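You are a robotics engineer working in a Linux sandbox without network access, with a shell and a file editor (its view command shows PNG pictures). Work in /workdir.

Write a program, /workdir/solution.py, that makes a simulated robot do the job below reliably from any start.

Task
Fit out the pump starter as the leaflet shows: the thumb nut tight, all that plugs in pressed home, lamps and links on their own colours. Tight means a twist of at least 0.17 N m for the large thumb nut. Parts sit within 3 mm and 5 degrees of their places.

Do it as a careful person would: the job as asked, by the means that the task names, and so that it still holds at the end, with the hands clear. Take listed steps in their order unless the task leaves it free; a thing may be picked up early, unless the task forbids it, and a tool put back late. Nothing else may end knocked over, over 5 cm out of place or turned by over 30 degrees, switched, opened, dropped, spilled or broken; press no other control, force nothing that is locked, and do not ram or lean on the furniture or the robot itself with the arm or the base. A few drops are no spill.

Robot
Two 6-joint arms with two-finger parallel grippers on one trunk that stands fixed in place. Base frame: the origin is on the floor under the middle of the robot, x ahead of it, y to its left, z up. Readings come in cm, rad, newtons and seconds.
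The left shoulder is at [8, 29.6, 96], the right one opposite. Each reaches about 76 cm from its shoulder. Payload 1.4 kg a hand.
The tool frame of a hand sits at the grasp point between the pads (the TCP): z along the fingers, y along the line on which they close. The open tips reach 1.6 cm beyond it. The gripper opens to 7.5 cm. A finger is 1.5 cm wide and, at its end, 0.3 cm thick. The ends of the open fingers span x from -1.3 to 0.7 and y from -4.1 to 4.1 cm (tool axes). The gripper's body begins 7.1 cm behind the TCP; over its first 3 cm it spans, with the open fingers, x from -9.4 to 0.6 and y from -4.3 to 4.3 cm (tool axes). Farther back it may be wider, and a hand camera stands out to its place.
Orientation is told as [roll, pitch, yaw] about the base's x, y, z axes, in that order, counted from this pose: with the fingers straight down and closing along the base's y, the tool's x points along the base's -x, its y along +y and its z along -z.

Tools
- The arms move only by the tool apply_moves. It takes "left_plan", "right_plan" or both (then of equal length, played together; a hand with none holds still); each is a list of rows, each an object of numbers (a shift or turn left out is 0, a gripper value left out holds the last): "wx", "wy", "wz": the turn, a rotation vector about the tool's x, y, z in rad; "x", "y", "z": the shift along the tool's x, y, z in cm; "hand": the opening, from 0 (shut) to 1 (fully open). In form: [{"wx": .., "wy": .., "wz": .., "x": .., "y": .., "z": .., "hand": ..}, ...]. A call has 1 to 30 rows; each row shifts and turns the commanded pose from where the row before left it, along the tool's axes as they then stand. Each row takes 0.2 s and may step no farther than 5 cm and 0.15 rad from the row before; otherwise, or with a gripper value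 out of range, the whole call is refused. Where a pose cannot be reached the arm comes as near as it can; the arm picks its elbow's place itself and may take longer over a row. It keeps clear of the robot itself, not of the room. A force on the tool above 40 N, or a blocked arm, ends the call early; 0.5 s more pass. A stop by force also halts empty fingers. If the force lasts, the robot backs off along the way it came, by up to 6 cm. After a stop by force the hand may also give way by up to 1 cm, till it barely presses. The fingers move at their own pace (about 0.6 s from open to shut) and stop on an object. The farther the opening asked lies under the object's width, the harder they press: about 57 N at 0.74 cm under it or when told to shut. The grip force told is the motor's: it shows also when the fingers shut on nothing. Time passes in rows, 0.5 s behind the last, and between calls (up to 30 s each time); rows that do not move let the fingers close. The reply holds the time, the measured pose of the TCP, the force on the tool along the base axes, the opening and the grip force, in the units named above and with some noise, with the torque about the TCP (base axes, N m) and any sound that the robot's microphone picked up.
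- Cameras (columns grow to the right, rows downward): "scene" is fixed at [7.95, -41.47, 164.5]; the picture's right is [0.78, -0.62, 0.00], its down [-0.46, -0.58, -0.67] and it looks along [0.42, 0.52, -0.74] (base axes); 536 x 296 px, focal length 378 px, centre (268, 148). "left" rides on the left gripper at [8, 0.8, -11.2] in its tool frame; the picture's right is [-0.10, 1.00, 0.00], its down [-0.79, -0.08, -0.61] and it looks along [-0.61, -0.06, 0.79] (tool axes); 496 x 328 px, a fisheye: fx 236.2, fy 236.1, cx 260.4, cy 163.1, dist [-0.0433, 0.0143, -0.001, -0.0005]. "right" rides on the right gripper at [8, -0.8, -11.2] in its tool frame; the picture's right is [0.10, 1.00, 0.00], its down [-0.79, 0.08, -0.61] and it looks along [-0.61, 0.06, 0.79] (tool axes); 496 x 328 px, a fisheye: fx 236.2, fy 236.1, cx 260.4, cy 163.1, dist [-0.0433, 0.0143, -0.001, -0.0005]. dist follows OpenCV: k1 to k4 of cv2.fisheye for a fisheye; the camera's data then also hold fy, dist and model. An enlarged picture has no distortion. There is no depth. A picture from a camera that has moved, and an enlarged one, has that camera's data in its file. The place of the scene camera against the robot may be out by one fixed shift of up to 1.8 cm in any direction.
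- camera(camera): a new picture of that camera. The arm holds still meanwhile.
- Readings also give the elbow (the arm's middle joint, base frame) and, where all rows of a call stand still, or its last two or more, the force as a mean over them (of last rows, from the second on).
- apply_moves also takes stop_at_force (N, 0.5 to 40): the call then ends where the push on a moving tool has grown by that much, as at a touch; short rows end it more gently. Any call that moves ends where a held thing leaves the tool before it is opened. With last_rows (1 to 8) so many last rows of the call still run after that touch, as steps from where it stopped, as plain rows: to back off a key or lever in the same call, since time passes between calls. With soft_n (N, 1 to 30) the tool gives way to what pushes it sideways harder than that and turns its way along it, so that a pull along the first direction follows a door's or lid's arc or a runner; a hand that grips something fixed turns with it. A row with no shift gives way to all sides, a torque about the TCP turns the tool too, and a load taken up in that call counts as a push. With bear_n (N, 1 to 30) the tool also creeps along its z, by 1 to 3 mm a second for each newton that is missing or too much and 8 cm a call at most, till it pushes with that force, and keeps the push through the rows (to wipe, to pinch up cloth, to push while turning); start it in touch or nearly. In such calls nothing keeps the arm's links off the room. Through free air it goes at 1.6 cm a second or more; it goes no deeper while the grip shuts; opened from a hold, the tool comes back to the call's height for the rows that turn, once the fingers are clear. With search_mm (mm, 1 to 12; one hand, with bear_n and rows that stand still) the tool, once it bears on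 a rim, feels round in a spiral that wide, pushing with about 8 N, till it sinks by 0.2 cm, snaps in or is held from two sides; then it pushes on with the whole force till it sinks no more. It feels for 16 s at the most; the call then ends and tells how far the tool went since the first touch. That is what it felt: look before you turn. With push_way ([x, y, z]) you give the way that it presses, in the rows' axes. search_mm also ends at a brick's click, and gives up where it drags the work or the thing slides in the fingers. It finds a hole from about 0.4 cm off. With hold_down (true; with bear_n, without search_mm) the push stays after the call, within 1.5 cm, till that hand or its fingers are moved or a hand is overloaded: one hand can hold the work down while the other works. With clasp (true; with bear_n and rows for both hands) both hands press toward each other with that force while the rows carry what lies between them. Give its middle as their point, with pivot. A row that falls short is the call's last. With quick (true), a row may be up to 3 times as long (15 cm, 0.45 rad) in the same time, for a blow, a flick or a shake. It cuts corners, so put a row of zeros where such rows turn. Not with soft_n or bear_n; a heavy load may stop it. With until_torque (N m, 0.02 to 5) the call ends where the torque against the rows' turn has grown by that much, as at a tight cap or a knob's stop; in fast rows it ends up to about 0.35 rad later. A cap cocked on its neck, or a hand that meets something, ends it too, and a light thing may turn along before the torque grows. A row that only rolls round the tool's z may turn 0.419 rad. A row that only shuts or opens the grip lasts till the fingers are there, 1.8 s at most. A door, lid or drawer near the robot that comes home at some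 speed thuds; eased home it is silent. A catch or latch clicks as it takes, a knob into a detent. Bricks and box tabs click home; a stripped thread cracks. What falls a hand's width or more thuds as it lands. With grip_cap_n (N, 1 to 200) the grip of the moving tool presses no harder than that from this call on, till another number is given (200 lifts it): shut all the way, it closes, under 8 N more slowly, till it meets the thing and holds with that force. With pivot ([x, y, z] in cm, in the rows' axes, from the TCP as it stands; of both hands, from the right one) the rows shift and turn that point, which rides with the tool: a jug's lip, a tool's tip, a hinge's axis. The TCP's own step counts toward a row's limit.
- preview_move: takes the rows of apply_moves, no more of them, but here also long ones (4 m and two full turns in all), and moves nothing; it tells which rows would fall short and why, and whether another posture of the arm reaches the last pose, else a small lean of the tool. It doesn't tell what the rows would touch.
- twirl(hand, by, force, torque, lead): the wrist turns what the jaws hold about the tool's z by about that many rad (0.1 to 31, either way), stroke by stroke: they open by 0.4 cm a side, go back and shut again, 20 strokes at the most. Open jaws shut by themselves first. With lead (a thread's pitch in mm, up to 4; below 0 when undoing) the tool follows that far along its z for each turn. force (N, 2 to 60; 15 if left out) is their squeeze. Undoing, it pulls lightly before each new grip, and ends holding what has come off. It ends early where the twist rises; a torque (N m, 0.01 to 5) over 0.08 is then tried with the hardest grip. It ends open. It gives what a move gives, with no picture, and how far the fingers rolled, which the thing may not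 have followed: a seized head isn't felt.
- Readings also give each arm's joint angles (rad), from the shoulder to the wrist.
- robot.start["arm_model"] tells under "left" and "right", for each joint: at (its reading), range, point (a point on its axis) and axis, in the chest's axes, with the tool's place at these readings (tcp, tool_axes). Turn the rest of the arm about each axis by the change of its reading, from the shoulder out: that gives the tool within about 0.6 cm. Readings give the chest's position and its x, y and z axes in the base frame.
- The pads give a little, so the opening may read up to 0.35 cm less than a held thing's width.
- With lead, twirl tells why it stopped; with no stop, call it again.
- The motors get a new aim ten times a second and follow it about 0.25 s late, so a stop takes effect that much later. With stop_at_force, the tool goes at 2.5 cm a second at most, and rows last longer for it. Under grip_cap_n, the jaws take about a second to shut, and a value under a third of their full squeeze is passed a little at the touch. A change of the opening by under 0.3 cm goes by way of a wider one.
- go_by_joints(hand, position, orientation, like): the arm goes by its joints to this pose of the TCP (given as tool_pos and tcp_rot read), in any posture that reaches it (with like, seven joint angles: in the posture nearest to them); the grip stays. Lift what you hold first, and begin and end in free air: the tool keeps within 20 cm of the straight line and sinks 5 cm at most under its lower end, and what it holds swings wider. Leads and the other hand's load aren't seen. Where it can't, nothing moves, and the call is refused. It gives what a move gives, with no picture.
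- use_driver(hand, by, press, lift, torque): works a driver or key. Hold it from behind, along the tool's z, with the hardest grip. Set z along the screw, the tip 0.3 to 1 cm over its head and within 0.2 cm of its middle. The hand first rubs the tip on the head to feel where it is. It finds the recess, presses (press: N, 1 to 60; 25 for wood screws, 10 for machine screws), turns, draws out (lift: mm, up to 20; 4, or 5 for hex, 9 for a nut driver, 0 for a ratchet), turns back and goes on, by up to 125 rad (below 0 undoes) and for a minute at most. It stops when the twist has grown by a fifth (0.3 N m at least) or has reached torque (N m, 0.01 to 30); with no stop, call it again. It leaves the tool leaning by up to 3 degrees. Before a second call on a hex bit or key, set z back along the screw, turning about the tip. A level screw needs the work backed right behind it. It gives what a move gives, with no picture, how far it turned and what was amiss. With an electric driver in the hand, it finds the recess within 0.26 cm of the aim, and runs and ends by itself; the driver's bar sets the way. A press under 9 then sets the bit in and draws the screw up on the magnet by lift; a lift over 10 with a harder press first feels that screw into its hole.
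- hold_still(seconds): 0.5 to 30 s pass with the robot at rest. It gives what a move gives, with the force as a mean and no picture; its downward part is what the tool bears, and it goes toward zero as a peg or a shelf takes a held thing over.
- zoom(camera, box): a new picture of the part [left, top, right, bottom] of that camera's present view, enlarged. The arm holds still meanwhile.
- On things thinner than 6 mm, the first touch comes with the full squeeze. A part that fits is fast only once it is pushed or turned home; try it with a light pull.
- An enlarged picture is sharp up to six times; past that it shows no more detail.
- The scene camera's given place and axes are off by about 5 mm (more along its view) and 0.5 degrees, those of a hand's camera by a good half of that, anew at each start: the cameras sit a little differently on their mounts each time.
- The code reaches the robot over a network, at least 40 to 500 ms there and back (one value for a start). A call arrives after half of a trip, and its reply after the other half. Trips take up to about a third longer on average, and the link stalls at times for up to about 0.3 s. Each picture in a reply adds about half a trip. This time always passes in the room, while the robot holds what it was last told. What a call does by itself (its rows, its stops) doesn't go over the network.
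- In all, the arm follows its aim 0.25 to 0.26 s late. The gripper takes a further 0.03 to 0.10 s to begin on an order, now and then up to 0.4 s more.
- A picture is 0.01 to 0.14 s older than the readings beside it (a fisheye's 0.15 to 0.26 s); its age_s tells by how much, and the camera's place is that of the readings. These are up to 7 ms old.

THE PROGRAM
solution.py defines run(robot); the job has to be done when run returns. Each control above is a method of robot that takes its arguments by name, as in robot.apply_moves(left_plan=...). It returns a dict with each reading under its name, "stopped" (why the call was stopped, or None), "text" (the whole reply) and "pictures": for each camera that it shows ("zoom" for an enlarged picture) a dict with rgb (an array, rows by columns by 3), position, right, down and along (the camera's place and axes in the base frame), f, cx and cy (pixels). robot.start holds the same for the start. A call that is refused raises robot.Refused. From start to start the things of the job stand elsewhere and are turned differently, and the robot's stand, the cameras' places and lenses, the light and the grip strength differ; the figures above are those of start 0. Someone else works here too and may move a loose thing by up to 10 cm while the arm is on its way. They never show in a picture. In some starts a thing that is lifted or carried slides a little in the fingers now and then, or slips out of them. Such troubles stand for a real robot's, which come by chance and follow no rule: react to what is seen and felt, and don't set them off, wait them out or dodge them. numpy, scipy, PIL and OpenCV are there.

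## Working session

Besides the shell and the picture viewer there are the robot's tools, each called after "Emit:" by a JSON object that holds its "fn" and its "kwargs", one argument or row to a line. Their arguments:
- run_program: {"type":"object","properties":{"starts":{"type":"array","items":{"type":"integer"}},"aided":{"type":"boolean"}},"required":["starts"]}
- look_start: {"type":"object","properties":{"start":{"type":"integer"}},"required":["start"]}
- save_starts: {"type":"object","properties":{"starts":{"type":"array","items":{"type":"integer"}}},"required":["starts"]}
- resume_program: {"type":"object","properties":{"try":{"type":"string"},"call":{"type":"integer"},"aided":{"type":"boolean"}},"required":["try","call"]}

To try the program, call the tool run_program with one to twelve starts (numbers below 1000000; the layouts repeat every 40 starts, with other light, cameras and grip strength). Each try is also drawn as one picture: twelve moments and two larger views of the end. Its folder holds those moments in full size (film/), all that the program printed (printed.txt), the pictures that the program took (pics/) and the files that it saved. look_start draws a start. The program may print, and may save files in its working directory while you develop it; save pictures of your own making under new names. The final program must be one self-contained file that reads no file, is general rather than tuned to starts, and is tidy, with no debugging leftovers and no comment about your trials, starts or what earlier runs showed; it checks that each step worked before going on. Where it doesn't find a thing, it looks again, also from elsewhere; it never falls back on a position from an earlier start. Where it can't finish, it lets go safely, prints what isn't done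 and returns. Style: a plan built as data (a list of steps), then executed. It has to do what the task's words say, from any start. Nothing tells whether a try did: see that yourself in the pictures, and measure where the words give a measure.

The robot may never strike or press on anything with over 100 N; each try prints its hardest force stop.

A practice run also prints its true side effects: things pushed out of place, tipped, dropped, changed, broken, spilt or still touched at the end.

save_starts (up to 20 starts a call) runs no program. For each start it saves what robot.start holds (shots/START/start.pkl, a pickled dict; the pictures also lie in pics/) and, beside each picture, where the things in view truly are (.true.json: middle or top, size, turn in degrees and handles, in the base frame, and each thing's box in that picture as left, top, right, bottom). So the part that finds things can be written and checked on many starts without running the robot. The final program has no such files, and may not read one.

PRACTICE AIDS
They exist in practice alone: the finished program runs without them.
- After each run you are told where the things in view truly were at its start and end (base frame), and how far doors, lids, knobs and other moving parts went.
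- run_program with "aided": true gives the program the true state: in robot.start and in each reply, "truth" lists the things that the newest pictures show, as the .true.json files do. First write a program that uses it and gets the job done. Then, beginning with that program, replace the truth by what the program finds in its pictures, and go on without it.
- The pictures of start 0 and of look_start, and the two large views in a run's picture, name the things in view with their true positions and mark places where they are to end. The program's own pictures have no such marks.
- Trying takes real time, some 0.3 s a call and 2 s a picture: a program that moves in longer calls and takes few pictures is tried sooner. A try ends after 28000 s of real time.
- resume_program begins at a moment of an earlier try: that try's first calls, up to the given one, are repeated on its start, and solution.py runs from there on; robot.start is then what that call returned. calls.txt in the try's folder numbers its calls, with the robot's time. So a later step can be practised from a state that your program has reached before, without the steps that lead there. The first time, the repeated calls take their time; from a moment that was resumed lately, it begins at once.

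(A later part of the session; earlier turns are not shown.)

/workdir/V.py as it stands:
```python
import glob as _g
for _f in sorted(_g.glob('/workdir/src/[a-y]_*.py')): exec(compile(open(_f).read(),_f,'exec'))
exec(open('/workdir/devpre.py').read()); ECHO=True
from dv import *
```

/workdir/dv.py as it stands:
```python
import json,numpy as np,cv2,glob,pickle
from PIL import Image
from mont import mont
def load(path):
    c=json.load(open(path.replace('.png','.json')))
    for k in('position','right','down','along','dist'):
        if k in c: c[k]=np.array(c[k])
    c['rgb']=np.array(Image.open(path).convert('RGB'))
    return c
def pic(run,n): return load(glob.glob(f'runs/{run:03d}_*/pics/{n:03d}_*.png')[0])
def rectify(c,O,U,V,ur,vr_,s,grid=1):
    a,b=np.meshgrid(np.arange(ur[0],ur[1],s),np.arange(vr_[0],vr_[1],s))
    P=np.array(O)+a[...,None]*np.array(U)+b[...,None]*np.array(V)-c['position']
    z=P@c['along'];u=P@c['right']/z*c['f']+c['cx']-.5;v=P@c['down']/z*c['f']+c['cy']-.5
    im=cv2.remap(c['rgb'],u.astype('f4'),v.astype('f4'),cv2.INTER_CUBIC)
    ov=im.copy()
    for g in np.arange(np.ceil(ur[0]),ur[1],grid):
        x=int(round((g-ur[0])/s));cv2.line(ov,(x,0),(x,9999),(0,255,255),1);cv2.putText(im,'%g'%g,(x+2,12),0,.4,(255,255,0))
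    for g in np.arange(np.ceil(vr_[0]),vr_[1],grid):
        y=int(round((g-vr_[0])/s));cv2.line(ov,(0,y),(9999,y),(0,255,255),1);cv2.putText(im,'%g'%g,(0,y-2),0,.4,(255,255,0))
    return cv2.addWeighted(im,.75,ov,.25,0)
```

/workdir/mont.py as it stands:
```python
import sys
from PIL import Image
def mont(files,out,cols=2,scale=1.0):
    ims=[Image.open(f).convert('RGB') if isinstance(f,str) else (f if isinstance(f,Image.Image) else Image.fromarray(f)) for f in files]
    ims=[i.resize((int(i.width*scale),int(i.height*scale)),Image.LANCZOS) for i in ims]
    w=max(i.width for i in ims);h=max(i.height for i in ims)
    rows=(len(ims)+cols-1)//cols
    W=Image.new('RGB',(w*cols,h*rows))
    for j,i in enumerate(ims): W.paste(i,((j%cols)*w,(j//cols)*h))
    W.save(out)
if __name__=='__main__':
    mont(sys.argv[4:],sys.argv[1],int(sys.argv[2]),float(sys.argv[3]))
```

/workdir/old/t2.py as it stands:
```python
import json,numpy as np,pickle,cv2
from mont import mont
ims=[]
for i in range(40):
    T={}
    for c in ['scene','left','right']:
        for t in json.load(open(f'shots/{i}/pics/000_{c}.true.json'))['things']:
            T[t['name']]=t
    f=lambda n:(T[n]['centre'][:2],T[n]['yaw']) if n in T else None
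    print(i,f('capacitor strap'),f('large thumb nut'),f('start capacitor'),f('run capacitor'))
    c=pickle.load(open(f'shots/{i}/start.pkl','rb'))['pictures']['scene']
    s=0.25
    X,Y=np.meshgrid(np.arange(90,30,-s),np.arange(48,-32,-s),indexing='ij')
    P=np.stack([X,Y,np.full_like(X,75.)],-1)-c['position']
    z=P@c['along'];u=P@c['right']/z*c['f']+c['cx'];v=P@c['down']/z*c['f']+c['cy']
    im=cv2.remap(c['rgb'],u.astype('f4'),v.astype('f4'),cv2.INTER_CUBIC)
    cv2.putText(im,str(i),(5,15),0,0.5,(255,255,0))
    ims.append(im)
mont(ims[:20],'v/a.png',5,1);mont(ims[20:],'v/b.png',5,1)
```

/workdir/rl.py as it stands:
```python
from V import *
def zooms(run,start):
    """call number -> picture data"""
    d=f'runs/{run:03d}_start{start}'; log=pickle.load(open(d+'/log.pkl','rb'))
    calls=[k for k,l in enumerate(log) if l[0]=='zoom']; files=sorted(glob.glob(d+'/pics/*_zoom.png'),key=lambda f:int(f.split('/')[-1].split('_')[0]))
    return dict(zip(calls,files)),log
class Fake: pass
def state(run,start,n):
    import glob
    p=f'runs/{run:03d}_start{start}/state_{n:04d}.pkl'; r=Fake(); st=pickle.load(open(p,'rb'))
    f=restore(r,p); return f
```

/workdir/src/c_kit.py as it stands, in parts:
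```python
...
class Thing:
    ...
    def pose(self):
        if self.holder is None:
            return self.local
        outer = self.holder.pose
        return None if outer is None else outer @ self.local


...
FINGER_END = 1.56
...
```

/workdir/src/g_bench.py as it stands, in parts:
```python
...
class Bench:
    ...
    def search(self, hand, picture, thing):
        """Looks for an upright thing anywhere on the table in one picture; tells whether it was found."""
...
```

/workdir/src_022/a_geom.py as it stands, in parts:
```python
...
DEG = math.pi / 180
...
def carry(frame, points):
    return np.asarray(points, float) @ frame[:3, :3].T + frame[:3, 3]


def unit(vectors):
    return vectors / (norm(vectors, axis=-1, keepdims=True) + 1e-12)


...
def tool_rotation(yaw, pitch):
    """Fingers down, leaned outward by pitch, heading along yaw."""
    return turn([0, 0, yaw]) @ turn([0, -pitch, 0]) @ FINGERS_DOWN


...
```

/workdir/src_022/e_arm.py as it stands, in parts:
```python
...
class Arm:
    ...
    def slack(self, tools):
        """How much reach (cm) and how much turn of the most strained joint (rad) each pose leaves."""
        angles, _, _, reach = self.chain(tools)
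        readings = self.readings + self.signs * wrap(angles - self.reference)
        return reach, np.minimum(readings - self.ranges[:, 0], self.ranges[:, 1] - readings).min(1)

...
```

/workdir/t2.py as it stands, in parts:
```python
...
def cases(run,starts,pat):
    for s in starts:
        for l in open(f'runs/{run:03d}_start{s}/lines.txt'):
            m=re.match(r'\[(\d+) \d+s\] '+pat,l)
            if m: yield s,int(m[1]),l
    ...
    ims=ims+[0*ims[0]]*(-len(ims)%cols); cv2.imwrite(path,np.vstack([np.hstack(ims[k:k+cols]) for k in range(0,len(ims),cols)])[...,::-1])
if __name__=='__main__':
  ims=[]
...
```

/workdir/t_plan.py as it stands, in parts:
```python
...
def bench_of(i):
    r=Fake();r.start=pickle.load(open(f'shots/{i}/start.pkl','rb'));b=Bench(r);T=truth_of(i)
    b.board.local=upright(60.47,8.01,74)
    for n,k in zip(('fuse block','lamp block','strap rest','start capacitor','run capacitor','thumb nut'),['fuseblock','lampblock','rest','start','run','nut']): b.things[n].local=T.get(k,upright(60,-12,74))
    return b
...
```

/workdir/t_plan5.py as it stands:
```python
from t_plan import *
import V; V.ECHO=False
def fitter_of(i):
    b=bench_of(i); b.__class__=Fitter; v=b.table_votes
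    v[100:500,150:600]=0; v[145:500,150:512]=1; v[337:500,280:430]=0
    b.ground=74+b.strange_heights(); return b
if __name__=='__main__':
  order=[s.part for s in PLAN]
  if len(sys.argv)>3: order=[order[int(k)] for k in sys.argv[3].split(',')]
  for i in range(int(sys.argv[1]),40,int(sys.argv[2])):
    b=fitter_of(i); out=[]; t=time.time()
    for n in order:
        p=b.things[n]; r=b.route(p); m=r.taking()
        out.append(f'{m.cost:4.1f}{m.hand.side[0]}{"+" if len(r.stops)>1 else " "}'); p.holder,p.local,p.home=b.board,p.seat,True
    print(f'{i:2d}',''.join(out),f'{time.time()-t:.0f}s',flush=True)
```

View /workdir/v/a.png

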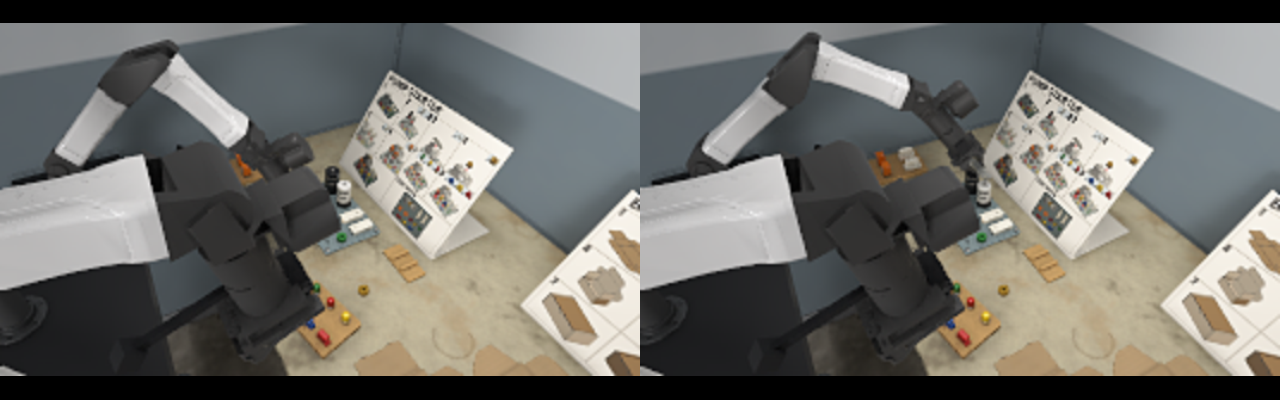

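```bash
cd /workdir && cat > t8.py <<'EOF'
from t2 import *
import V,sys; V.ECHO=False
def describe(G,w):
    lean=math.degrees(math.asin(abs(G[2,1]))); tilt=math.degrees(math.asin(G[1,2]))
    out=[]
    for side in (1,-1):
        tip=carry(G,(0,side*w/2,FINGER_END)); sx=np.sign(tip[0]-carry(G,(0,0,FINGER_END))[0])
        up=side*G[2,1]>0
        corner=np.array([sx*1.08,tip[1],.56 if up else .04]) if lean>3 else np.array([sx*1.08,tip[1],.56])
        zc=unit(G[:3,2]*[1,0,1]); out.append((not up,(tip-corner)@zc,tip))
    out.sort(key=lambda o:o[0])
    return f'lean {lean:4.1f} tilt {tilt:5.1f} over {out[0][1]:.2f}/{out[1][1]:.2f} y {out[0][2][1]:5.2f} lowtip z {out[1][2][2]:.2f}'
if __name__=='__main__':
  for run,starts in eval(sys.argv[1]):
    for s in starts:
        L=open(f'runs/{run:03d}_start{s}/lines.txt').read().split('\n'); on=False; print('==',s)
        for l in L:
            if 'taking strap' in l: on=True; tk=l
            if on and ('taking thumb' in l): break
            if not on: continue
            if '] closed' in l: cl=re.sub(' +',' ',l.split('closed')[1])
            m=re.search(r'CHECK (held|laid|done|trouble) (\d+)',l)
            if m and m[1]=='held':
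                f=state(run,s,int(m[2])); p=f.things['strap']; print(' ',m[2],p.holder.side[0],tk.split('taking strap')[1].split()[0],describe(inv(p.local),p.holder.width),'|',cl[:45])
            elif m and m[1]=='laid':
                f=state(run,s,int(m[2])); p=f.things['strap']; print('    laid',p.pose[:3,3].round(1),round(math.degrees(math.atan2(p.pose[1,0],p.pose[0,0]))))
            elif 'TROUBLE' in l: print('    ',l[:80])
            elif '] at [' in l: print('    ',re.sub(' +',' ',l)[:50])
EOF
OMP_NUM_THREADS=1 python t8.py "[(23,(80,82,85,47,49,50,51,52))]"
```

```text
== 80
  165 r 11.435 lean 19.6 tilt   4.9 over 0.15/0.38 y  0.23 lowtip z -0.30 |  2.11 2.273 57.0 [ 0.266 0.047 0.1 0.001 -0.0
     [187 404s] TROUBLE strap it has slipped from its hold
== 82
  171 r 12.16 lean  7.5 tilt  49.9 over 0.32/0.08 y  0.07 lowtip z -0.04 |  2.14 2.262 53.0 [-0.04 0.029 -0.08 0. -0. -0
    laid [59.   1.9 75.9] 1
  226 l 5.74 lean 25.3 tilt -30.1 over 0.21/0.67 y -0.33 lowtip z -0.55 |  2.11 2.247 53.1 [-0.069 0.029 -0.012 0. 0.00
     [257 467s] at [-0.017 0.071 0.055 0.004 -0.003 -0.
== 85
  171 r 12.143 lean  0.4 tilt  56.0 over -0.10/-0.08 y -0.05 lowtip z 0.64 |  2.12 2.2 58.9 [ 0.068 0.058 0.063 0.002 -0.0
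    laid [57.1  9.5 76.7] -65
  219 l 5.609 lean 24.3 tilt  10.2 over 0.50/0.92 y  0.11 lowtip z -0.79 |  2.14 2.247 59.0 [-0.209 0.144 -0.172 0.004 0
     [233 463s] at [ 0.024 -0.059 0.142 0.006 0.014 0.0
== 47
     [159 346s] TROUBLE strap the fingers did not close on it
     [178 368s] TROUBLE strap the fingers do not get round it
     [212 401s] TROUBLE strap the fingers did not close on it
     [228 430s] TROUBLE strap no grasp leads to its place
     [230 435s] TROUBLE strap no grasp leads to its place
     [233 439s] TROUBLE strap no grasp leads to its place
     [236 442s] TROUBLE strap no grasp leads to its place
     [239 445s] TROUBLE strap no grasp leads to its place
== 49
  191 r 10.634 lean  2.4 tilt  49.8 over -0.04/0.04 y -0.15 lowtip z 0.52 |  2.08 2.2 53.0 [-0.01 -0.011 -0.021 -0. 0. 0.
    laid [55.7  7.9 76.2] 2
     [230 434s] TROUBLE strap the fingers do not get round it
  257 l 6.433 lean 25.0 tilt  -9.5 over 0.24/0.68 y -0.26 lowtip z -0.57 |  2.12 2.247 53.2 [ 0.152 -0.074 0.14 -0.002 -
     [285 515s] at [-0.414 0.284 1.851 0.015 0.027 0.00
     [306 545s] at [ 0.01 0.029 0.249 -0.007 0.016 -0.0
== 50
  488 r 9.986 lean  0.3 tilt  49.9 over 0.01/0.03 y -0.15 lowtip z 0.54 |  2.06 2.2 60.5 [ 0.152 0.034 0.068 -0.001 -0.
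    laid [57.7 10.3 77.2] -62
  545 l 3.678 lean 25.3 tilt   5.6 over 0.42/0.88 y  0.13 lowtip z -0.74 |  2.12 2.247 60.2 [-0.07 0.007 0.017 -0.002 0.
     [571 836s] at [-0.031 -0.056 0.085 0.002 0.005 0. 
== 51
  178 r 13.695 lean  1.9 tilt  55.5 over -0.12/-0.05 y -0.28 lowtip z 0.61 |  2.08 2.2 59.9 [ 0.022 0.02 0.019 0.002 -0.00
    laid [54.9  6.7 76.1] -2
  241 l 5.57 lean 30.5 tilt -24.3 over 0.47/1.12 y -0.16 lowtip z -0.91 |  2.05 2.247 59.8 [-0.296 0.056 -0.163 -0.001 
     [278 502s] at [ 0.155 -0.03 2.262 -0.001 0.017 0.0
     [321 552s] at [ 0.151 -0.134 2.197 0.004 -0.009 0.
     [359 595s] at [ 0.044 -0.054 2.217 0.011 -0.017 -0
     [368 604s] TROUBLE strap it has slipped from its hold
== 52
  161 r 12.333 lean  0.5 tilt  54.8 over 0.27/0.29 y -0.22 lowtip z 0.27 |  2.11 2.2 52.8 [ 0.053 0.022 0.1 0.003 -0.002
    laid [55.6  7.6 75.8] 0
  214 l 5.652 lean 25.3 tilt -25.3 over 0.29/0.75 y -0.36 lowtip z -0.63 |  2.11 2.247 52.7 [-0.205 0.037 -0.109 0.002 0
     [242 464s] at [ 0.032 0.086 0.109 -0. -0.008 0. ] 
```

```bash
cd /workdir && for s in 47; do awk '/taking strap/{f=1} f' runs/023_start$s/lines.txt | grep -v "^\[.*\] \(path\|track\|SAID ..stopped\|CHECK\)" | sed -E 's/ +/ /g; s/\[ /[/g; s/ \]/]/g; s/ [0-9]+s\]/]/; s/([^0-9])0\./\1\./g; s/np.float64//g' | cut -c1-130 | grep -v "^ " | head -36; done; ls runs/023_start47 | grep "fit_0\(1[4-9]\|2\).*strap.jpg" | tr '\n' ' '; W=130 ./L 23 49 'strap|settled|closed' | sed -n 8,30p | grep -v track
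```

```text
[139] taking strap 15.038 right 14 1.0 [69.08 -18.624 77.375 -.809 2.06 .421]
[144] measure strap .86 88 False [.197 .026 .049 .001 -.002 -.002]
[144] taking strap 14.905 right 14 1.0 [69.221 -18.675 77.375 -.993 1.997 .517]
[148] measure strap .86 144 False [-.157 -.086 .008 .008 -.01 .012]
[152] measure strap .9 64 False [-.095 .031 -.007 .004 -.002 .001]
[158] settled [.004 -.018 -.094 .001 .005 -.001]
[159] closed .0 2.2 42.2 [.177 .058 .123 .002 -.017 .003]
[159] TROUBLE strap the fingers did not close on it
[162] taking strap 17.323 right 14 1.0 [69.224 -18.613 77.478 -.841 2.141 .392]
[166] search right strap rest [(.73, .47, 70, [68.9, -18.1, 74.2]), (.69, .45, 67, [68.9, -18.1, 74.2]), (.57, .68, 104, [68.9, -1
[166] measure strap .87 91 True [-.038 -.219 -.679 .032 -.027 -.004]
[166] taking strap 12.17 right 14 1.0 [68.176 -18.398 76.758 -.596 2.256 .279]
[170] measure strap .85 117 False [.112 .106 .008 -.024 .015 .006]
[175] measure strap .83 104 False [.019 .047 -.036 -.021 .013 .004]
[178] settled [.547 .146 .697 .004 -.024 -.003]
[178] TROUBLE strap the fingers do not get round it
[181] taking strap 14.926 right 14 1.0 [68.384 -17.925 76.853 -.608 2.253 .285]
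[185] measure strap .82 78 False [-.042 -.013 -.016 -.009 .006 .001]
[185] taking strap 14.854 right 14 1.0 [68.225 -17.925 76.805 -.564 2.262 .265]
[190] measure strap .85 124 False [.003 .028 -.003 -.02 .01 .001]
[201] measure strap .79 85 False [-.304 -.476 -.112 -.01 -.003 .054]
[211] settled [-.033 .034 -.049 -.006 .003 -.]
[212] closed 2.8 2.2 54.6 [-.182 -.017 .05 .003 .012 .]
[212] TROUBLE strap the fingers did not close on it
[215] taking strap 18.516 right 14 1.0 [68.384 -17.921 76.851 -.77 2.21 .347]
[219] search right strap rest [(.62, .35, 70, [63.1, -17.7, 74.2]), (.59, .43, 80, [63.1, -17.7, 74.2])]
[223] search left strap rest [(.69, .43, 29, [62.7, -17.8, 74.2]), (.68, .57, 35, [62.7, -17.8, 74.2]), (.54, .52, 27, [71.0, 2.2,
[223] taking strap 15.141 right 14 1.0 [62.572 -17.299 76.66 .983 2.042 -.476]
[228] search right strap rest [(.79, .48, 71, [62.5, -18.2, 74.2]), (.76, .43, 66, [62.5, -18.2, 74.2]), (.58, .53, 18, [74.2, -6.
[228] TROUBLE strap no grasp leads to its place
[230] TROUBLE strap no grasp leads to its place
[233] TROUBLE strap no grasp leads to its place
[236] SAID ["right hand out of reach, approached as far as the arm can: row 6 (row 6: the arm can't take that pose from this postu
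[236] TROUBLE strap no grasp leads to its place
[239] SAID ["right hand out of reach, approached as far as the arm can: row 3 (row 3: the arm can't take that pose from this postu
[239] TROUBLE strap no grasp leads to its place
fit_0144_strap.jpg fit_0148_strap.jpg fit_0152_strap.jpg fit_0166_strap.jpg fit_0170_strap.jpg fit_0175_strap.jpg fit_0185_strap.jpg fit_0190_strap.jpg fit_0201_strap.jpg [116] closed 3.9 3.98 52.7 [.038 .042 .03 .001 -.001 -.]
[164] taking strap 10.461 right 13 1.0 [68.033 -14.602 77.008 -.945 2.106 .441]
[169] measure strap .86 90 False [.158 .163 .044 -.001 -. -.004]
[169] taking strap 10.634 right 13 1.0 [68.004 -14.603 77.008 -.932 2.11 .435]
[174] measure strap .91 154 False [.005 -.044 -.023 -. -.003 -.002]
[179] measure strap .87 146 False [-.075 -.138 -.025 .003 -.004 .004]
[183] settled [.038 -.081 .071 .002 -. -.005]
[184] closed 2.08 2.2 53.0 [-.01 -.011 -.021 -. . .003]
[191] grip strap .96 116 [-.185 -.087 .104 -.002 -.005 .053]
[194] grip strap .96 51 [.001 .001 -. -. . -.]
[198] grip strap .95 118 [-.009 -.001 .016 -.002 . .002]
[213] taking strap 4.973 left 13 1.0 [55.305 8.286 77.331 1.843 1.741 .016]
[218] measure strap .97 84 False [-.02 .09 -.003 -.001 -.002 .006]
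[218] taking strap 4.889 left 13 1.0 [55.272 8.291 77.361 1.862 1.805 .1]
[222] measure strap .87 151 False [-.013 .047 .03 . -.002 .004]
[225] measure strap .8 144 False [-.008 .04 .027 .004 -.003 .004]
[230] settled [-.327 .172 -.323 .005 .018 .002]
[230] TROUBLE strap the fingers do not get round it
[233] taking strap 6.398 left 13 1.0 [55.24 8.205 77.402 -2.052 2.019 -.622]
[238] measure strap .98 80 False [.002 -.114 .004 . -.002 -.01]
```

```bash
cd /workdir && d=runs/023_start47; python mont.py v/a.png 3 0.85 $d/fit_0144_strap.jpg $d/fit_0152_strap.jpg $d/fit_0166_strap.jpg $d/fit_0175_strap.jpg $d/fit_0201_strap.jpg $d/fit_0223_strap_rest.jpg; W=200 ./L 23 47 'track' | sed -n '/^.144/,/^.220/p' | grep rest | cut -c1-100
```

```text
[144] track right strap rest .86 121 [-.273 .123 .24 .008 -.011 .002]
[148] track right strap rest .78 188 [.322 -.068 -.002 .011 -.006 .]
[152] track right strap rest .84 125 [.063 -.067 .008 .004 -.023 -.013]
[166] track right strap rest .38 53 [-.35 .893 .264 .01 .005 .003]
[166] track right strap rest .37 51 [-.334 .974 .22 .01 .007 .009]
[170] track right strap rest .54 124 [.274 .534 -.013 -.037 .022 .006]
[175] track right strap rest .57 134 [-.05 -.063 -.129 -.034 .012 -.001]
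[185] track right strap rest .53 80 [-.151 -.048 -.036 -.019 .003 -.04]
[190] track right strap rest .58 138 [-.191 .066 -.07 -.029 .01 -.004]
[201] track right strap rest .53 118 [.666 .654 -.077 -.042 .041 -.044]
[219] track right strap rest .22 35 [-.6 -.095 -.235 .004 -.007 -.047]
[219] track right strap rest .27 44 [-2.456 -.482 -1.352 .001 -.001 -.013]
[228] track right strap rest .42 62 [-.37 -.053 .124 -.002 -.007 -.034]
[228] track right strap rest .48 70 [-.456 .039 .212 .005 -.006 -.035]
```

View /workdir/v/a.png

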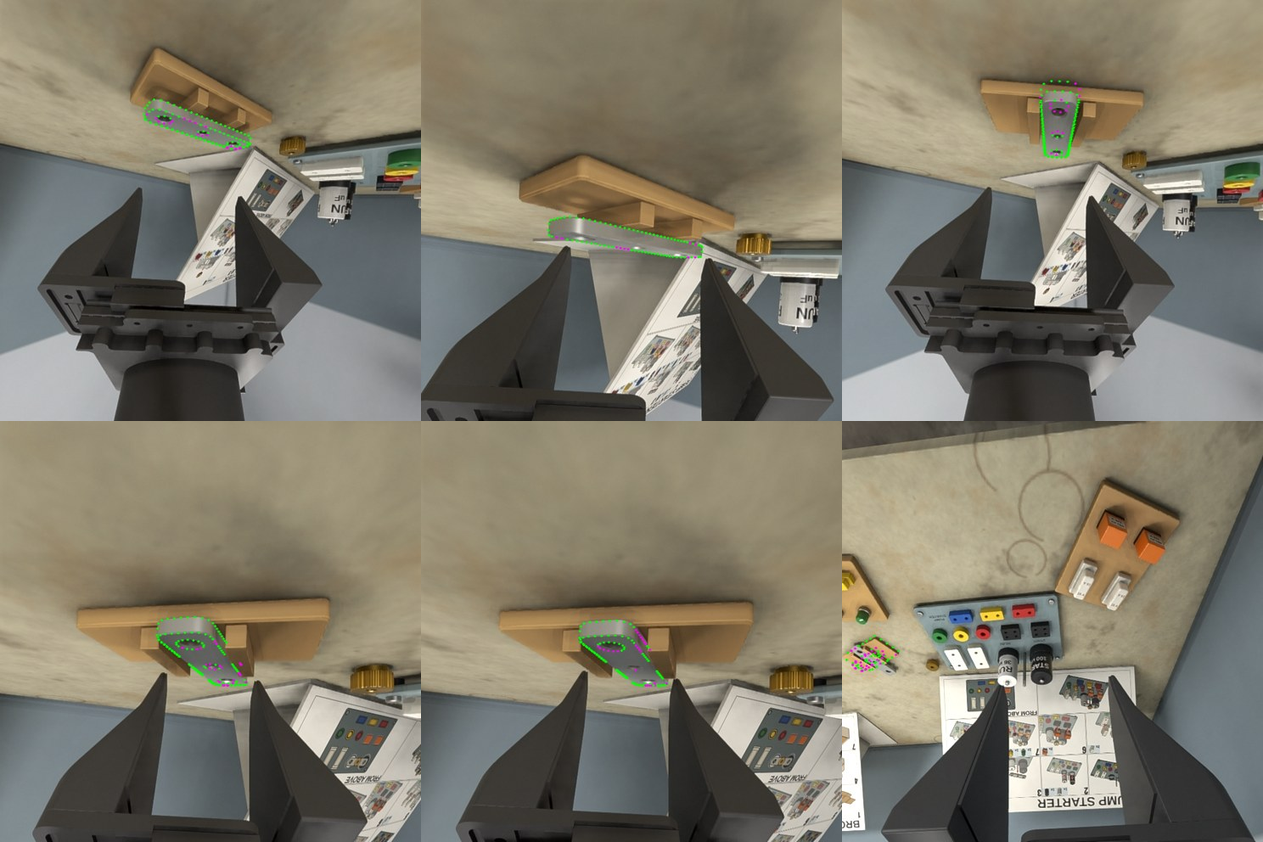

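```bash
cd /workdir && cat src/e_arm.py | sed -n 1,75p; cat t_plan.py | head -30; cat > t9.py <<'EOF'
from t_plan5 import *
rows=[]
for i in range(40):
    b=bench_of(i); s=b.things['strap'].pose; n=b.things['thumb nut'].pose; h=b.hands['right']; d=s[:2,3]-h.arm.base[:2]
    rows.append((norm(d),i,s[0,3],s[1,3],math.degrees(math.atan2(s[1,0],s[0,0])),math.degrees(math.atan2(d[1],d[0])),n[0,3],n[1,3],norm(n[:2,3]-h.arm.base[:2])))
for r in sorted(rows): print('d %.1f L%d (%.0f,%.0f) hd %.0f rad %.0f nut (%.0f,%.0f) %.0f'%r)
h=b.hands['right']
for pitch in (0,20,30,40,50,55,60,65,70):
    xs=np.arange(40,90,.25); T=np.array([pose(tool_rotation(0,pitch*DEG),(x,h.arm.base[1],75.5)) for x in xs]); r,sp=h.arm.slack(T)
    print(pitch,[round(xs[r>m].max()-h.arm.base[0],1) for m in (0,.5,1.5,3)])
EOF
OMP_NUM_THREADS=1 python t9.py
```

```text
# ---------------------------------------------------------------- the arms

def read_pose(reply, side):
    return pose(Rotation.from_euler("xyz", reply[side + "_tcp_rot"]).as_matrix() @ FINGERS_DOWN,
                reply[side + "_tool_pos"])


def camera_pose(data):
    return pose(square_axes([data["right"], data["down"], data["along"]]), data["position"])


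class Arm:
    """The joints of one arm in closed form: a swivel, three parallel hinges, a wrist hinge and a roll."""
    STIFFNESS = np.array([8000, 8000, 8000, 1000, 1000, 1000])

    def __init__(self, start, side):
        model = start["arm_model"][side]
        chest = pose(square_axes(start["chest axes"]), start["chest position"])
        joints = [k for k, (low, high) in enumerate(model["range"]) if high > low]
        self.ranges = np.array(model["range"])[joints]
        points = carry(chest, model["point"])[joints]
        axes = unit(np.array(model["axis"])[joints] @ chest[:3, :3].T)
        tool = chest @ pose(square_axes(model["tool_axes"]), model["tcp"])
        wrist = points[5] + axes[5] * ((points[4] - points[5]) @ axes[5])
        self.wrist = carry(inv(tool), wrist)
        self.base = np.r_[points[0, :2], points[1, 2]]
        self.lengths = norm(np.diff([self.base, *points[1:4], wrist], axis=0), axis=1)
        angles, own_axes = self.chain(tool[None])[:2]
        self.reference, self.signs = angles[0], np.sign(dot(own_axes[0], axes))
        self.readings = np.array(model["at"])[joints]

    def chain(self, tools):
        """For a stack of tool poses: the joints' angles, axes and points, and the reach left over."""
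        offset, upper, lower, link = self.lengths
        across, along = tools[:, :3, 0], tools[:, :3, 2]
        wrist = tools[:, :3, :3] @ self.wrist + tools[:, :3, 3]
        out = unit((wrist - self.base) * [1, 1, 0])
        normal = np.cross(UP, out)
        last = unit(along - dot(along, normal)[:, None] * normal)
        shoulder, hinge, hinge_axis = self.base + offset * out, wrist - link * last, np.cross(normal, last)
        span = norm(hinge - shoulder, axis=1)
        rise = np.arctan2((hinge - shoulder)[:, 2], dot(hinge - shoulder, out))
        bends = [np.arccos(np.clip((a * a + span ** 2 - b * b) / (2 * a * span), -1, 1))
                 for a, b in ((upper, lower), (lower, upper))]
        elbow = shoulder + upper * (np.cos(rise + bends[0])[:, None] * out + np.sin(rise + bends[0])[:, None] * UP)
        angles = [np.arctan2(out[:, 1], out[:, 0]), -rise - bends[0], bends[0] + bends[1],
                  rise - bends[1] - np.arctan2(last[:, 2], dot(last, out)),
                  np.arctan2(-dot(along, normal), dot(along, last)),
                  np.arctan2(dot(np.cross(hinge_axis, across), along), dot(hinge_axis, across))]
        axes = [UP + 0 * out, normal, normal, normal, hinge_axis, along]
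        points = [self.base + 0 * out, shoulder, elbow, hinge, wrist, wrist]
        return np.stack(angles, 1), np.stack(axes, 1), np.stack(points, 1), upper + lower - span

    def slack(self, tools):
        """How much reach (cm) and how much turn of the most strained joint (rad) each pose leaves."""
        angles, _, _, reach = self.chain(tools)
        readings = self.readings + self.signs * wrap(angles - self.reference)
        return reach, np.minimum(readings - self.ranges[:, 0], self.ranges[:, 1] - readings).min(1)

    def jacobians(self, tools):
        angles, axes, points, _ = self.chain(tools)
        return np.concatenate([np.cross(axes, tools[:, None, :3, 3] - points), axes], 2).transpose(0, 2, 1), angles

    def bent(self, tool, changes):
        """The tool's pose once each joint has turned on by so much."""
        _, axes, points, _ = self.chain(tool[None])
        for rotation, point in zip(turn(axes[0] * changes[:, None])[::-1], points[0, ::-1]):
            tool = pose(rotation, point - rotation @ point) @ tool
        return tool

    def give(self, tool, point, force, torque=(0, 0, 0)):
        """How far each soft joint must be aimed ahead to push with a force (N) at a point, and a torque (N cm)."""
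        wrench = np.r_[force, np.cross(point - tool[:3, 3], force) + torque]
        return self.jacobians(tool[None])[0][0].T @ wrench / self.STIFFNESS

from V import *
import time,sys,json
src=open('models.py').read(); exec(src[src.index('def truth_of'):src.index('def run_views')])
class Fake: pass
def bench_of(i):
    r=Fake();r.start=pickle.load(open(f'shots/{i}/start.pkl','rb'));b=Bench(r);T=truth_of(i)
    b.board.local=upright(60.47,8.01,74)
    for n,k in zip(('fuse block','lamp block','strap rest','start capacitor','run capacitor','thumb nut'),['fuseblock','lampblock','rest','start','run','nut']): b.things[n].local=T.get(k,upright(60,-12,74))
    return b
def desc(T):
    z=T[:3,2];return f'({T[0,3]:.0f},{T[1,3]:.0f}) tilt {np.degrees(np.arccos(-z[2])):.0f} az {np.degrees(np.arctan2(z[1],z[0])):.0f} yax {np.degrees(np.arctan2(-T[0,1],T[1,1])):.0f}'
if __name__=='__main__':
  print(len(PROBES))
  for i in map(int,sys.argv[1:]):
    b=bench_of(i);ground=np.full(GRID_SHAPE,74,np.float32);print('START',i)
    for p in [t for t in b.things.values() if isinstance(t,Part)]:
        t=time.time();g=grasps_of(p);ter=Terrain(ground,b.known(p));seat=b.board.local@p.seat;out=[]
        for h in b.hands.values():
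            c1,t1=best_stances(h,ter,p,p.pose,g,4);c2,t2=best_stances(h,ter,p,seat,g,p.travel+2);c=c1+c2+g.costs;k=c.argmin()
            out.append(f'{h.side[0]} {c1.min():.1f} {c2.min():.1f} '+(f'=> {c[k]:.1f} w{g.widths[k]:.1f} {desc(t1[k])} > {desc(t2[k])}' if np.isfinite(c[k]) else '--'))
        print(f'{p.name[:12]:12s}',len(g.costs),f'{time.time()-t:.1f}s',' | '.join(out))
        p.holder,p.local=b.board,p.seat
d 60.3 L0 (65,-18) hd -2 rad 11 nut (63,-10) 61
d 60.6 L15 (65,-15) hd 7 rad 14 nut (54,-11) 51
d 61.2 L25 (65,-13) hd -1 rad 16 nut (70,-4) 69
d 61.6 L6 (66,-18) hd -22 rad 11 nut (67,-9) 64
d 61.7 L21 (66,-15) hd 13 rad 14 nut (60,-12) 57
d 61.8 L26 (65,-12) hd -8 rad 17 nut (55,-7) 54
d 61.8 L35 (66,-15) hd -12 rad 14 nut (58,-13) 55
d 62.1 L4 (66,-16) hd -17 rad 13 nut (59,-6) 59
d 62.2 L10 (67,-17) hd -11 rad 12 nut (58,-10) 56
d 62.3 L12 (67,-18) hd -14 rad 11 nut (60,-13) 57
d 62.4 L3 (65,-10) hd 5 rad 18 nut (58,-14) 54
d 62.6 L32 (65,-10) hd 3 rad 19 nut (59,-9) 57
d 62.6 L9 (67,-15) hd -35 rad 13 nut (55,-12) 52
d 62.7 L38 (67,-15) hd 3 rad 14 nut (59,-5) 58
d 62.7 L13 (66,-12) hd -24 rad 16 nut (58,-11) 55
d 62.8 L28 (67,-15) hd -4 rad 14 nut (60,-12) 57
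d 62.9 L31 (66,-13) hd 12 rad 16 nut (59,-17) 55
d 63.1 L18 (67,-14) hd -26 rad 15 nut (57,-11) 54
d 63.2 L22 (68,-17) hd -4 rad 12 nut (56,-6) 56
d 63.3 L8 (68,-17) hd 36 rad 12 nut (56,-13) 52
d 63.3 L33 (68,-17) hd -20 rad 12 nut (68,-7) 66
d 63.4 L19 (66,-10) hd -18 rad 18 nut (57,-10) 54
d 63.5 L5 (67,-14) hd -8 rad 15 nut (55,-14) 52
d 63.9 L16 (68,-13) hd 8 rad 16 nut (61,-5) 60
d 63.9 L2 (67,-10) hd -25 rad 18 nut (59,-9) 57
d 64.0 L11 (68,-14) hd 0 rad 15 nut (55,-16) 51
d 64.0 L29 (67,-11) hd -3 rad 17 nut (70,-2) 70
d 64.5 L14 (69,-18) hd 4 rad 10 nut (67,-7) 65
d 64.7 L1 (69,-16) hd -18 rad 13 nut (61,-16) 56
d 65.3 L7 (70,-17) hd 13 rad 11 nut (67,-7) 65
d 65.4 L30 (69,-14) hd 0 rad 14 nut (62,-7) 61
d 65.6 L23 (70,-15) hd 7 rad 13 nut (63,-17) 59
d 65.9 L27 (70,-14) hd -18 rad 14 nut (57,-15) 53
d 66.4 L39 (71,-16) hd -5 rad 12 nut (60,-5) 59
d 66.4 L36 (70,-14) hd -15 rad 14 nut (61,-16) 57
d 66.6 L20 (71,-15) hd 25 rad 13 nut (58,-14) 54
d 67.9 L17 (71,-10) hd 8 rad 17 nut (63,-16) 59
d 68.0 L34 (70,-8) hd 10 rad 19 nut (63,-17) 58
d 68.8 L24 (73,-16) hd -13 rad 12 nut (65,-8) 63
d 74.5 L37 (78,-13) hd 7 rad 13 nut (47,-6) 47
0 [np.float64(49.0), np.float64(48.5), np.float64(47.5), np.float64(46.0)]
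20 [np.float64(57.5), np.float64(57.0), np.float64(56.0), np.float64(54.5)]
30 [np.float64(61.8), np.float64(61.2), np.float64(60.2), np.float64(58.8)]
40 [np.float64(65.5), np.float64(65.0), np.float64(64.0), np.float64(62.5)]
50 [np.float64(69.0), np.float64(68.5), np.float64(67.5), np.float64(66.0)]
55 [np.float64(70.5), np.float64(70.0), np.float64(69.0), np.float64(67.5)]
60 [np.float64(72.0), np.float64(71.5), np.float64(70.5), np.float64(69.0)]
65 [np.float64(73.0), np.float64(72.5), np.float64(71.5), np.float64(70.0)]
70 [np.float64(74.0), np.float64(73.5), np.float64(72.5), np.float64(71.0)]
```

```bash
cd /workdir && sed -n 53,62p src/a_geom.py; sed -n 104,112p src/a_geom.py; cat src/b_solid.py | sed -n 1,75p; W=120 ./L 23 50 'capac|\] at |settled|closed' | grep -v "track\|search" | head -50
```

```text
def raised(frame, height):
    return upright(0, 0, height) @ frame


def backed(tool, height):
    """The tool pose raised by this height, at first along the planes of its pads."""
    way = UP - tool[:3, 1] * tool[2, 1]
    return upright(*(min(height, 1.3) * way[:2] / way[2]), height) @ tool




def between(first, second, step, angle):
    """Poses that lead evenly from the first (left out) to the second."""
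    change = difference(first, second)
    count = math.ceil(max(norm(change[:3]) / step, norm(change[3:]) / angle, 1e-6))
    return [offset_by(first, change * k / count) for k in range(1, count + 1)]


# ---------------------------------------------------------------- solid models

class Solid:
    """A convex piece of one colour: the hull of `points`, grown by `bevel`; `glossy` points lie on a mirroring face."""

    def __init__(self, points, colour, bevel=0.0, outlined=True, glossy=False):
        self.points = np.asarray(points, float)
        self.colour, self.bevel, self.outlined = colour, bevel, outlined
        self.glossy = np.broadcast_to(glossy, len(self.points))
        planes = ConvexHull(self.points).equations
        self.planes = planes[np.unique(planes.round(3) + 0.0, axis=0, return_index=True)[1]]
        self.planes[:, 3] -= bevel
        self.centre = (self.points.min(0) + self.points.max(0)) / 2
        self.radius = norm(self.points - self.centre, axis=1).max() + bevel

    def entry(self, eye, rays, margin=0.0):
        """How far along each unit ray from the eye the solid, grown by margin, begins; inf for a miss."""
        result = np.full(len(rays), np.inf)
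        offset = self.centre - eye
        close = offset @ offset - (rays @ offset) ** 2 < (self.radius + 2 * abs(margin)) ** 2
        if close.any():
            slope = rays[close] @ self.planes[:, :3].T
            reach = -(self.planes[:, :3] @ eye + self.planes[:, 3] - margin) / np.where(slope == 0, 1e-12, slope)
            first = np.where(slope < 0, reach, 0).max(1)
            last = np.where(slope >= 0, reach, np.inf).min(1)
            result[close] = np.where(first < last, first, np.inf)
        return result

    def gap(self, points):
        """A lower bound of each point's distance from the solid; below zero inside."""
        return (points @ self.planes[:, :3].T + self.planes[:, 3]).max(-1)

    def outline(self, eye):
        """The silhouette seen from the eye, as pairs of indices into the points."""
        along = unit(self.centre - eye)
        right = unit(np.cross(along, [0.31, 0.53, 0.79]))
        rays = self.points - eye
        depth = rays @ along
        if depth.min() < 0.5:
            return np.zeros((0, 2), int)
        flat = np.stack([rays @ right, rays @ np.cross(along, right)], 1) / depth[:, None]
        ring = cv2.convexHull((1000 * flat).astype(np.float32), returnPoints=False)[:, 0]
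        return np.stack([ring, np.roll(ring, -1)], 1)


Mark = namedtuple("Mark", "points facing colour")
Body = namedtuple("Body", "solids marks", defaults=[()])


def ring_of(x, y, radius, count=32):
    angles = np.arange(count) * 2 * math.pi / count
    return np.stack([x + radius * np.cos(angles), y + radius * np.sin(angles)], 1)


def at_height(outline, z):
    return np.c_[outline, np.full(len(outline), z)]


def block(x, y, length, width, z0, z1, colour, bevel=0.0, corner=0.0):
    """An upright box, `length` along x, with rounded edges and perhaps rounder upright corners."""
    corner = max(corner, bevel)
    outline = []
    for k, (sx, sy) in enumerate([(1, 1), (-1, 1), (-1, -1), (1, -1)]):
        for angle in np.linspace(k, k + 1, 5 if corner > bevel else 1) * math.pi / 2:
            outline.append([x + sx * (length / 2 - corner) + (corner - bevel) * math.cos(angle),
                            y + sy * (width / 2 - corner) + (corner - bevel) * math.sin(angle)])
    return Solid(np.r_[at_height(outline, z0 + bevel), at_height(outline, z1 - bevel)], colour, bevel)


def lathe(x, y, profile, colour, bevel=0.0):
    """A round piece about an upright axis; the profile lists (radius, height) before the bevel is added."""
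    return Solid(np.concatenate([at_height(ring_of(x, y, r), z) for r, z in profile]), colour, bevel)


def drum(x, y, radius, z0, z1, colour, bevel=0.0):
[30] taking run capacitor 3.666 left 1 1.0 [64.53 31.515 79.963 -.834 2.052 .434]
[35] taking run capacitor 3.635 left 1 1.0 [65.111 31.173 79.963 -.838 2.051 .436]
[55] settled [.013 .082 .004 -. .002 -.001]
[56] closed 3.38 3.5 59.9 [. .01 .01 . . -.]
[62] grip run capacitor .79 113 [-.025 -.012 -.031 .001 -.003 -.002]
[67] grip run capacitor .65 79 [.01 .002 -.001 -. .001 .]
[73] grip run capacitor .71 86 [.012 .004 -.005 -. . .]
[94] grip run capacitor .68 21 [. . .001 . -. -.]
[94] at [-.059 .077 .07 .022 -.017 -.001] False
[100] measure run capacitor .82 64 False [-.026 .005 .028 -.023 -. -.001]
[100] confirm run capacitor .821 [-.026 .006 .028 . . -.001]
[100] taking start capacitor 1.299 left 1 1.0 [64.327 37.8 80.024 .178 2.351 -.074]
[104] taking start capacitor 1.301 left 1 1.0 [64.446 38.259 80.024 .178 2.351 -.074]
[116] settled [-.048 -.009 .01 -.002 .001 -.]
[117] closed 3.86 3.98 59.7 [.075 .051 -.057 .002 -.005 -.001]
[124] grip start capacitor .71 92 [-.061 -.02 -.071 .002 -.003 -.002]
[128] grip start capacitor .66 61 [-.032 -.012 .101 -.003 .153 .006]
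[131] grip start capacitor .77 30 [.004 .001 .001 -. .002 .001]
[136] grip start capacitor .64 62 [-.594 -.078 .561 .004 -.138 .003]
[152] grip start capacitor .78 66 [.003 -.001 .008 .001 -.002 .001]
[152] at [.157 .021 1.767 .001 .001 -.] False
[166] grip start capacitor .67 61 [-.017 -.006 .025 . -.003 .001]
[181] grip start capacitor .74 65 [-.001 -. .001 . . .]
[181] at [.296 -.264 1.774 .004 -.009 .008] False
[192] grip start capacitor .59 61 [-.008 -.002 .01 . . .]
[208] grip start capacitor .75 66 [-.002 -.001 .002 . .001 .]
[208] at [.09 .048 1.814 -.008 -.007 -.01] False
[217] grip start capacitor .67 62 [.001 .002 -. -. -.001 .001]
[239] grip start capacitor .71 61 [.001 .001 -.002 . -. .]
[239] at [-.26 -.028 1.783 .006 -.005 .005] False
[248] grip start capacitor .52 56 [-.008 -.003 .013 . -. .]
[262] grip start capacitor .69 63 [-.002 -.001 .001 . . .]
[262] at [.272 -.372 1.78 -.005 -.01 -.004] False
[274] grip start capacitor .61 63 [-.014 -.007 .017 .001 .001 .]
[286] grip start capacitor .66 61 [.001 .002 -.002 -. . -.]
[286] at [.282 .05 1.831 -.016 -.005 .006] False
[298] grip start capacitor .53 59 [-.007 -.002 .01 . -. .001]
[321] grip start capacitor .71 65 [.003 .002 -.003 -. . .]
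[321] at [.264 -.404 1.821 -.007 -.003 .001] False
[331] grip start capacitor .72 68 [. .001 -.001 . . .]
[357] grip start capacitor .66 59 [.004 .001 -.005 . . .]
[357] at [.089 .136 1.763 -.004 -.012 -.005] False
[368] grip start capacitor .52 58 [-. -.002 .002 . -.001 .]
[397] grip start capacitor .66 60 [.002 .001 -.001 . . .]
[397] at [.062 -.149 1.913 .004 -.003 -.002] False
[404] grip start capacitor .68 64 [.003 .001 -.002 . . .]
[423] grip start capacitor .7 64 [.004 .001 -.006 .001 .001 .]
[423] at [-.436 -.027 1.919 .003 -.003 -.007] False
[425] TROUBLE start capacitor it does not go into its place
[431] grip start capacitor .61 67 [.354 -.007 -.15 -. .064 -.]
```

```bash
cd /workdir && d=runs/023_start50; W=120 ./L 23 50 'capac|\] at ' | grep -v "track\|search" | sed -n 51,62p; ls $d | grep "fit_04[3-9].*grip" | tr '\n' ' '; python mont.py v/a.png 3 0.85 $d/fit_0124_grip.jpg $d/fit_0128_grip.jpg $d/fit_0136_grip.jpg $d/fit_0152_grip.jpg $d/fit_0166_grip.jpg $d/fit_0431_grip.jpg
```

```text
[457] measure start capacitor .84 79 False [.011 .008 .009 .008 .016 .]
[457] confirm start capacitor .84 [.011 .008 .009 . . .]
[571] at [-.031 -.056 .085 .002 .005 .] False
[633] at [-.115 -.069 .625 .001 .003 -.004] False
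[973] at [-.012 -.02 .016 -.025 -.025 -.001] True
[1031] at [.027 .052 .026 -.031 -.018 .002] True
[1090] at [.005 .003 -.008 -.022 -.054 -.002] True
[1147] at [.072 -.009 -.118 -. -.017 .001] True
[1201] at [.096 .046 -.044 -.009 . .003] True
[1268] at [.058 .05 .014 .002 -.016 .005] True
[1324] at [.002 .012 -.089 -.004 -.01 -.011] True
[1388] at [.441 .041 -.133 .003 -.497 .004] True
fit_0431_grip.jpg fit_0435_grip.jpg fit_0439_grip.jpg fit_0451_grip.jpg fit_0488_grip.jpg fit_0491_grip.jpg fit_0498_grip.jpg 
```

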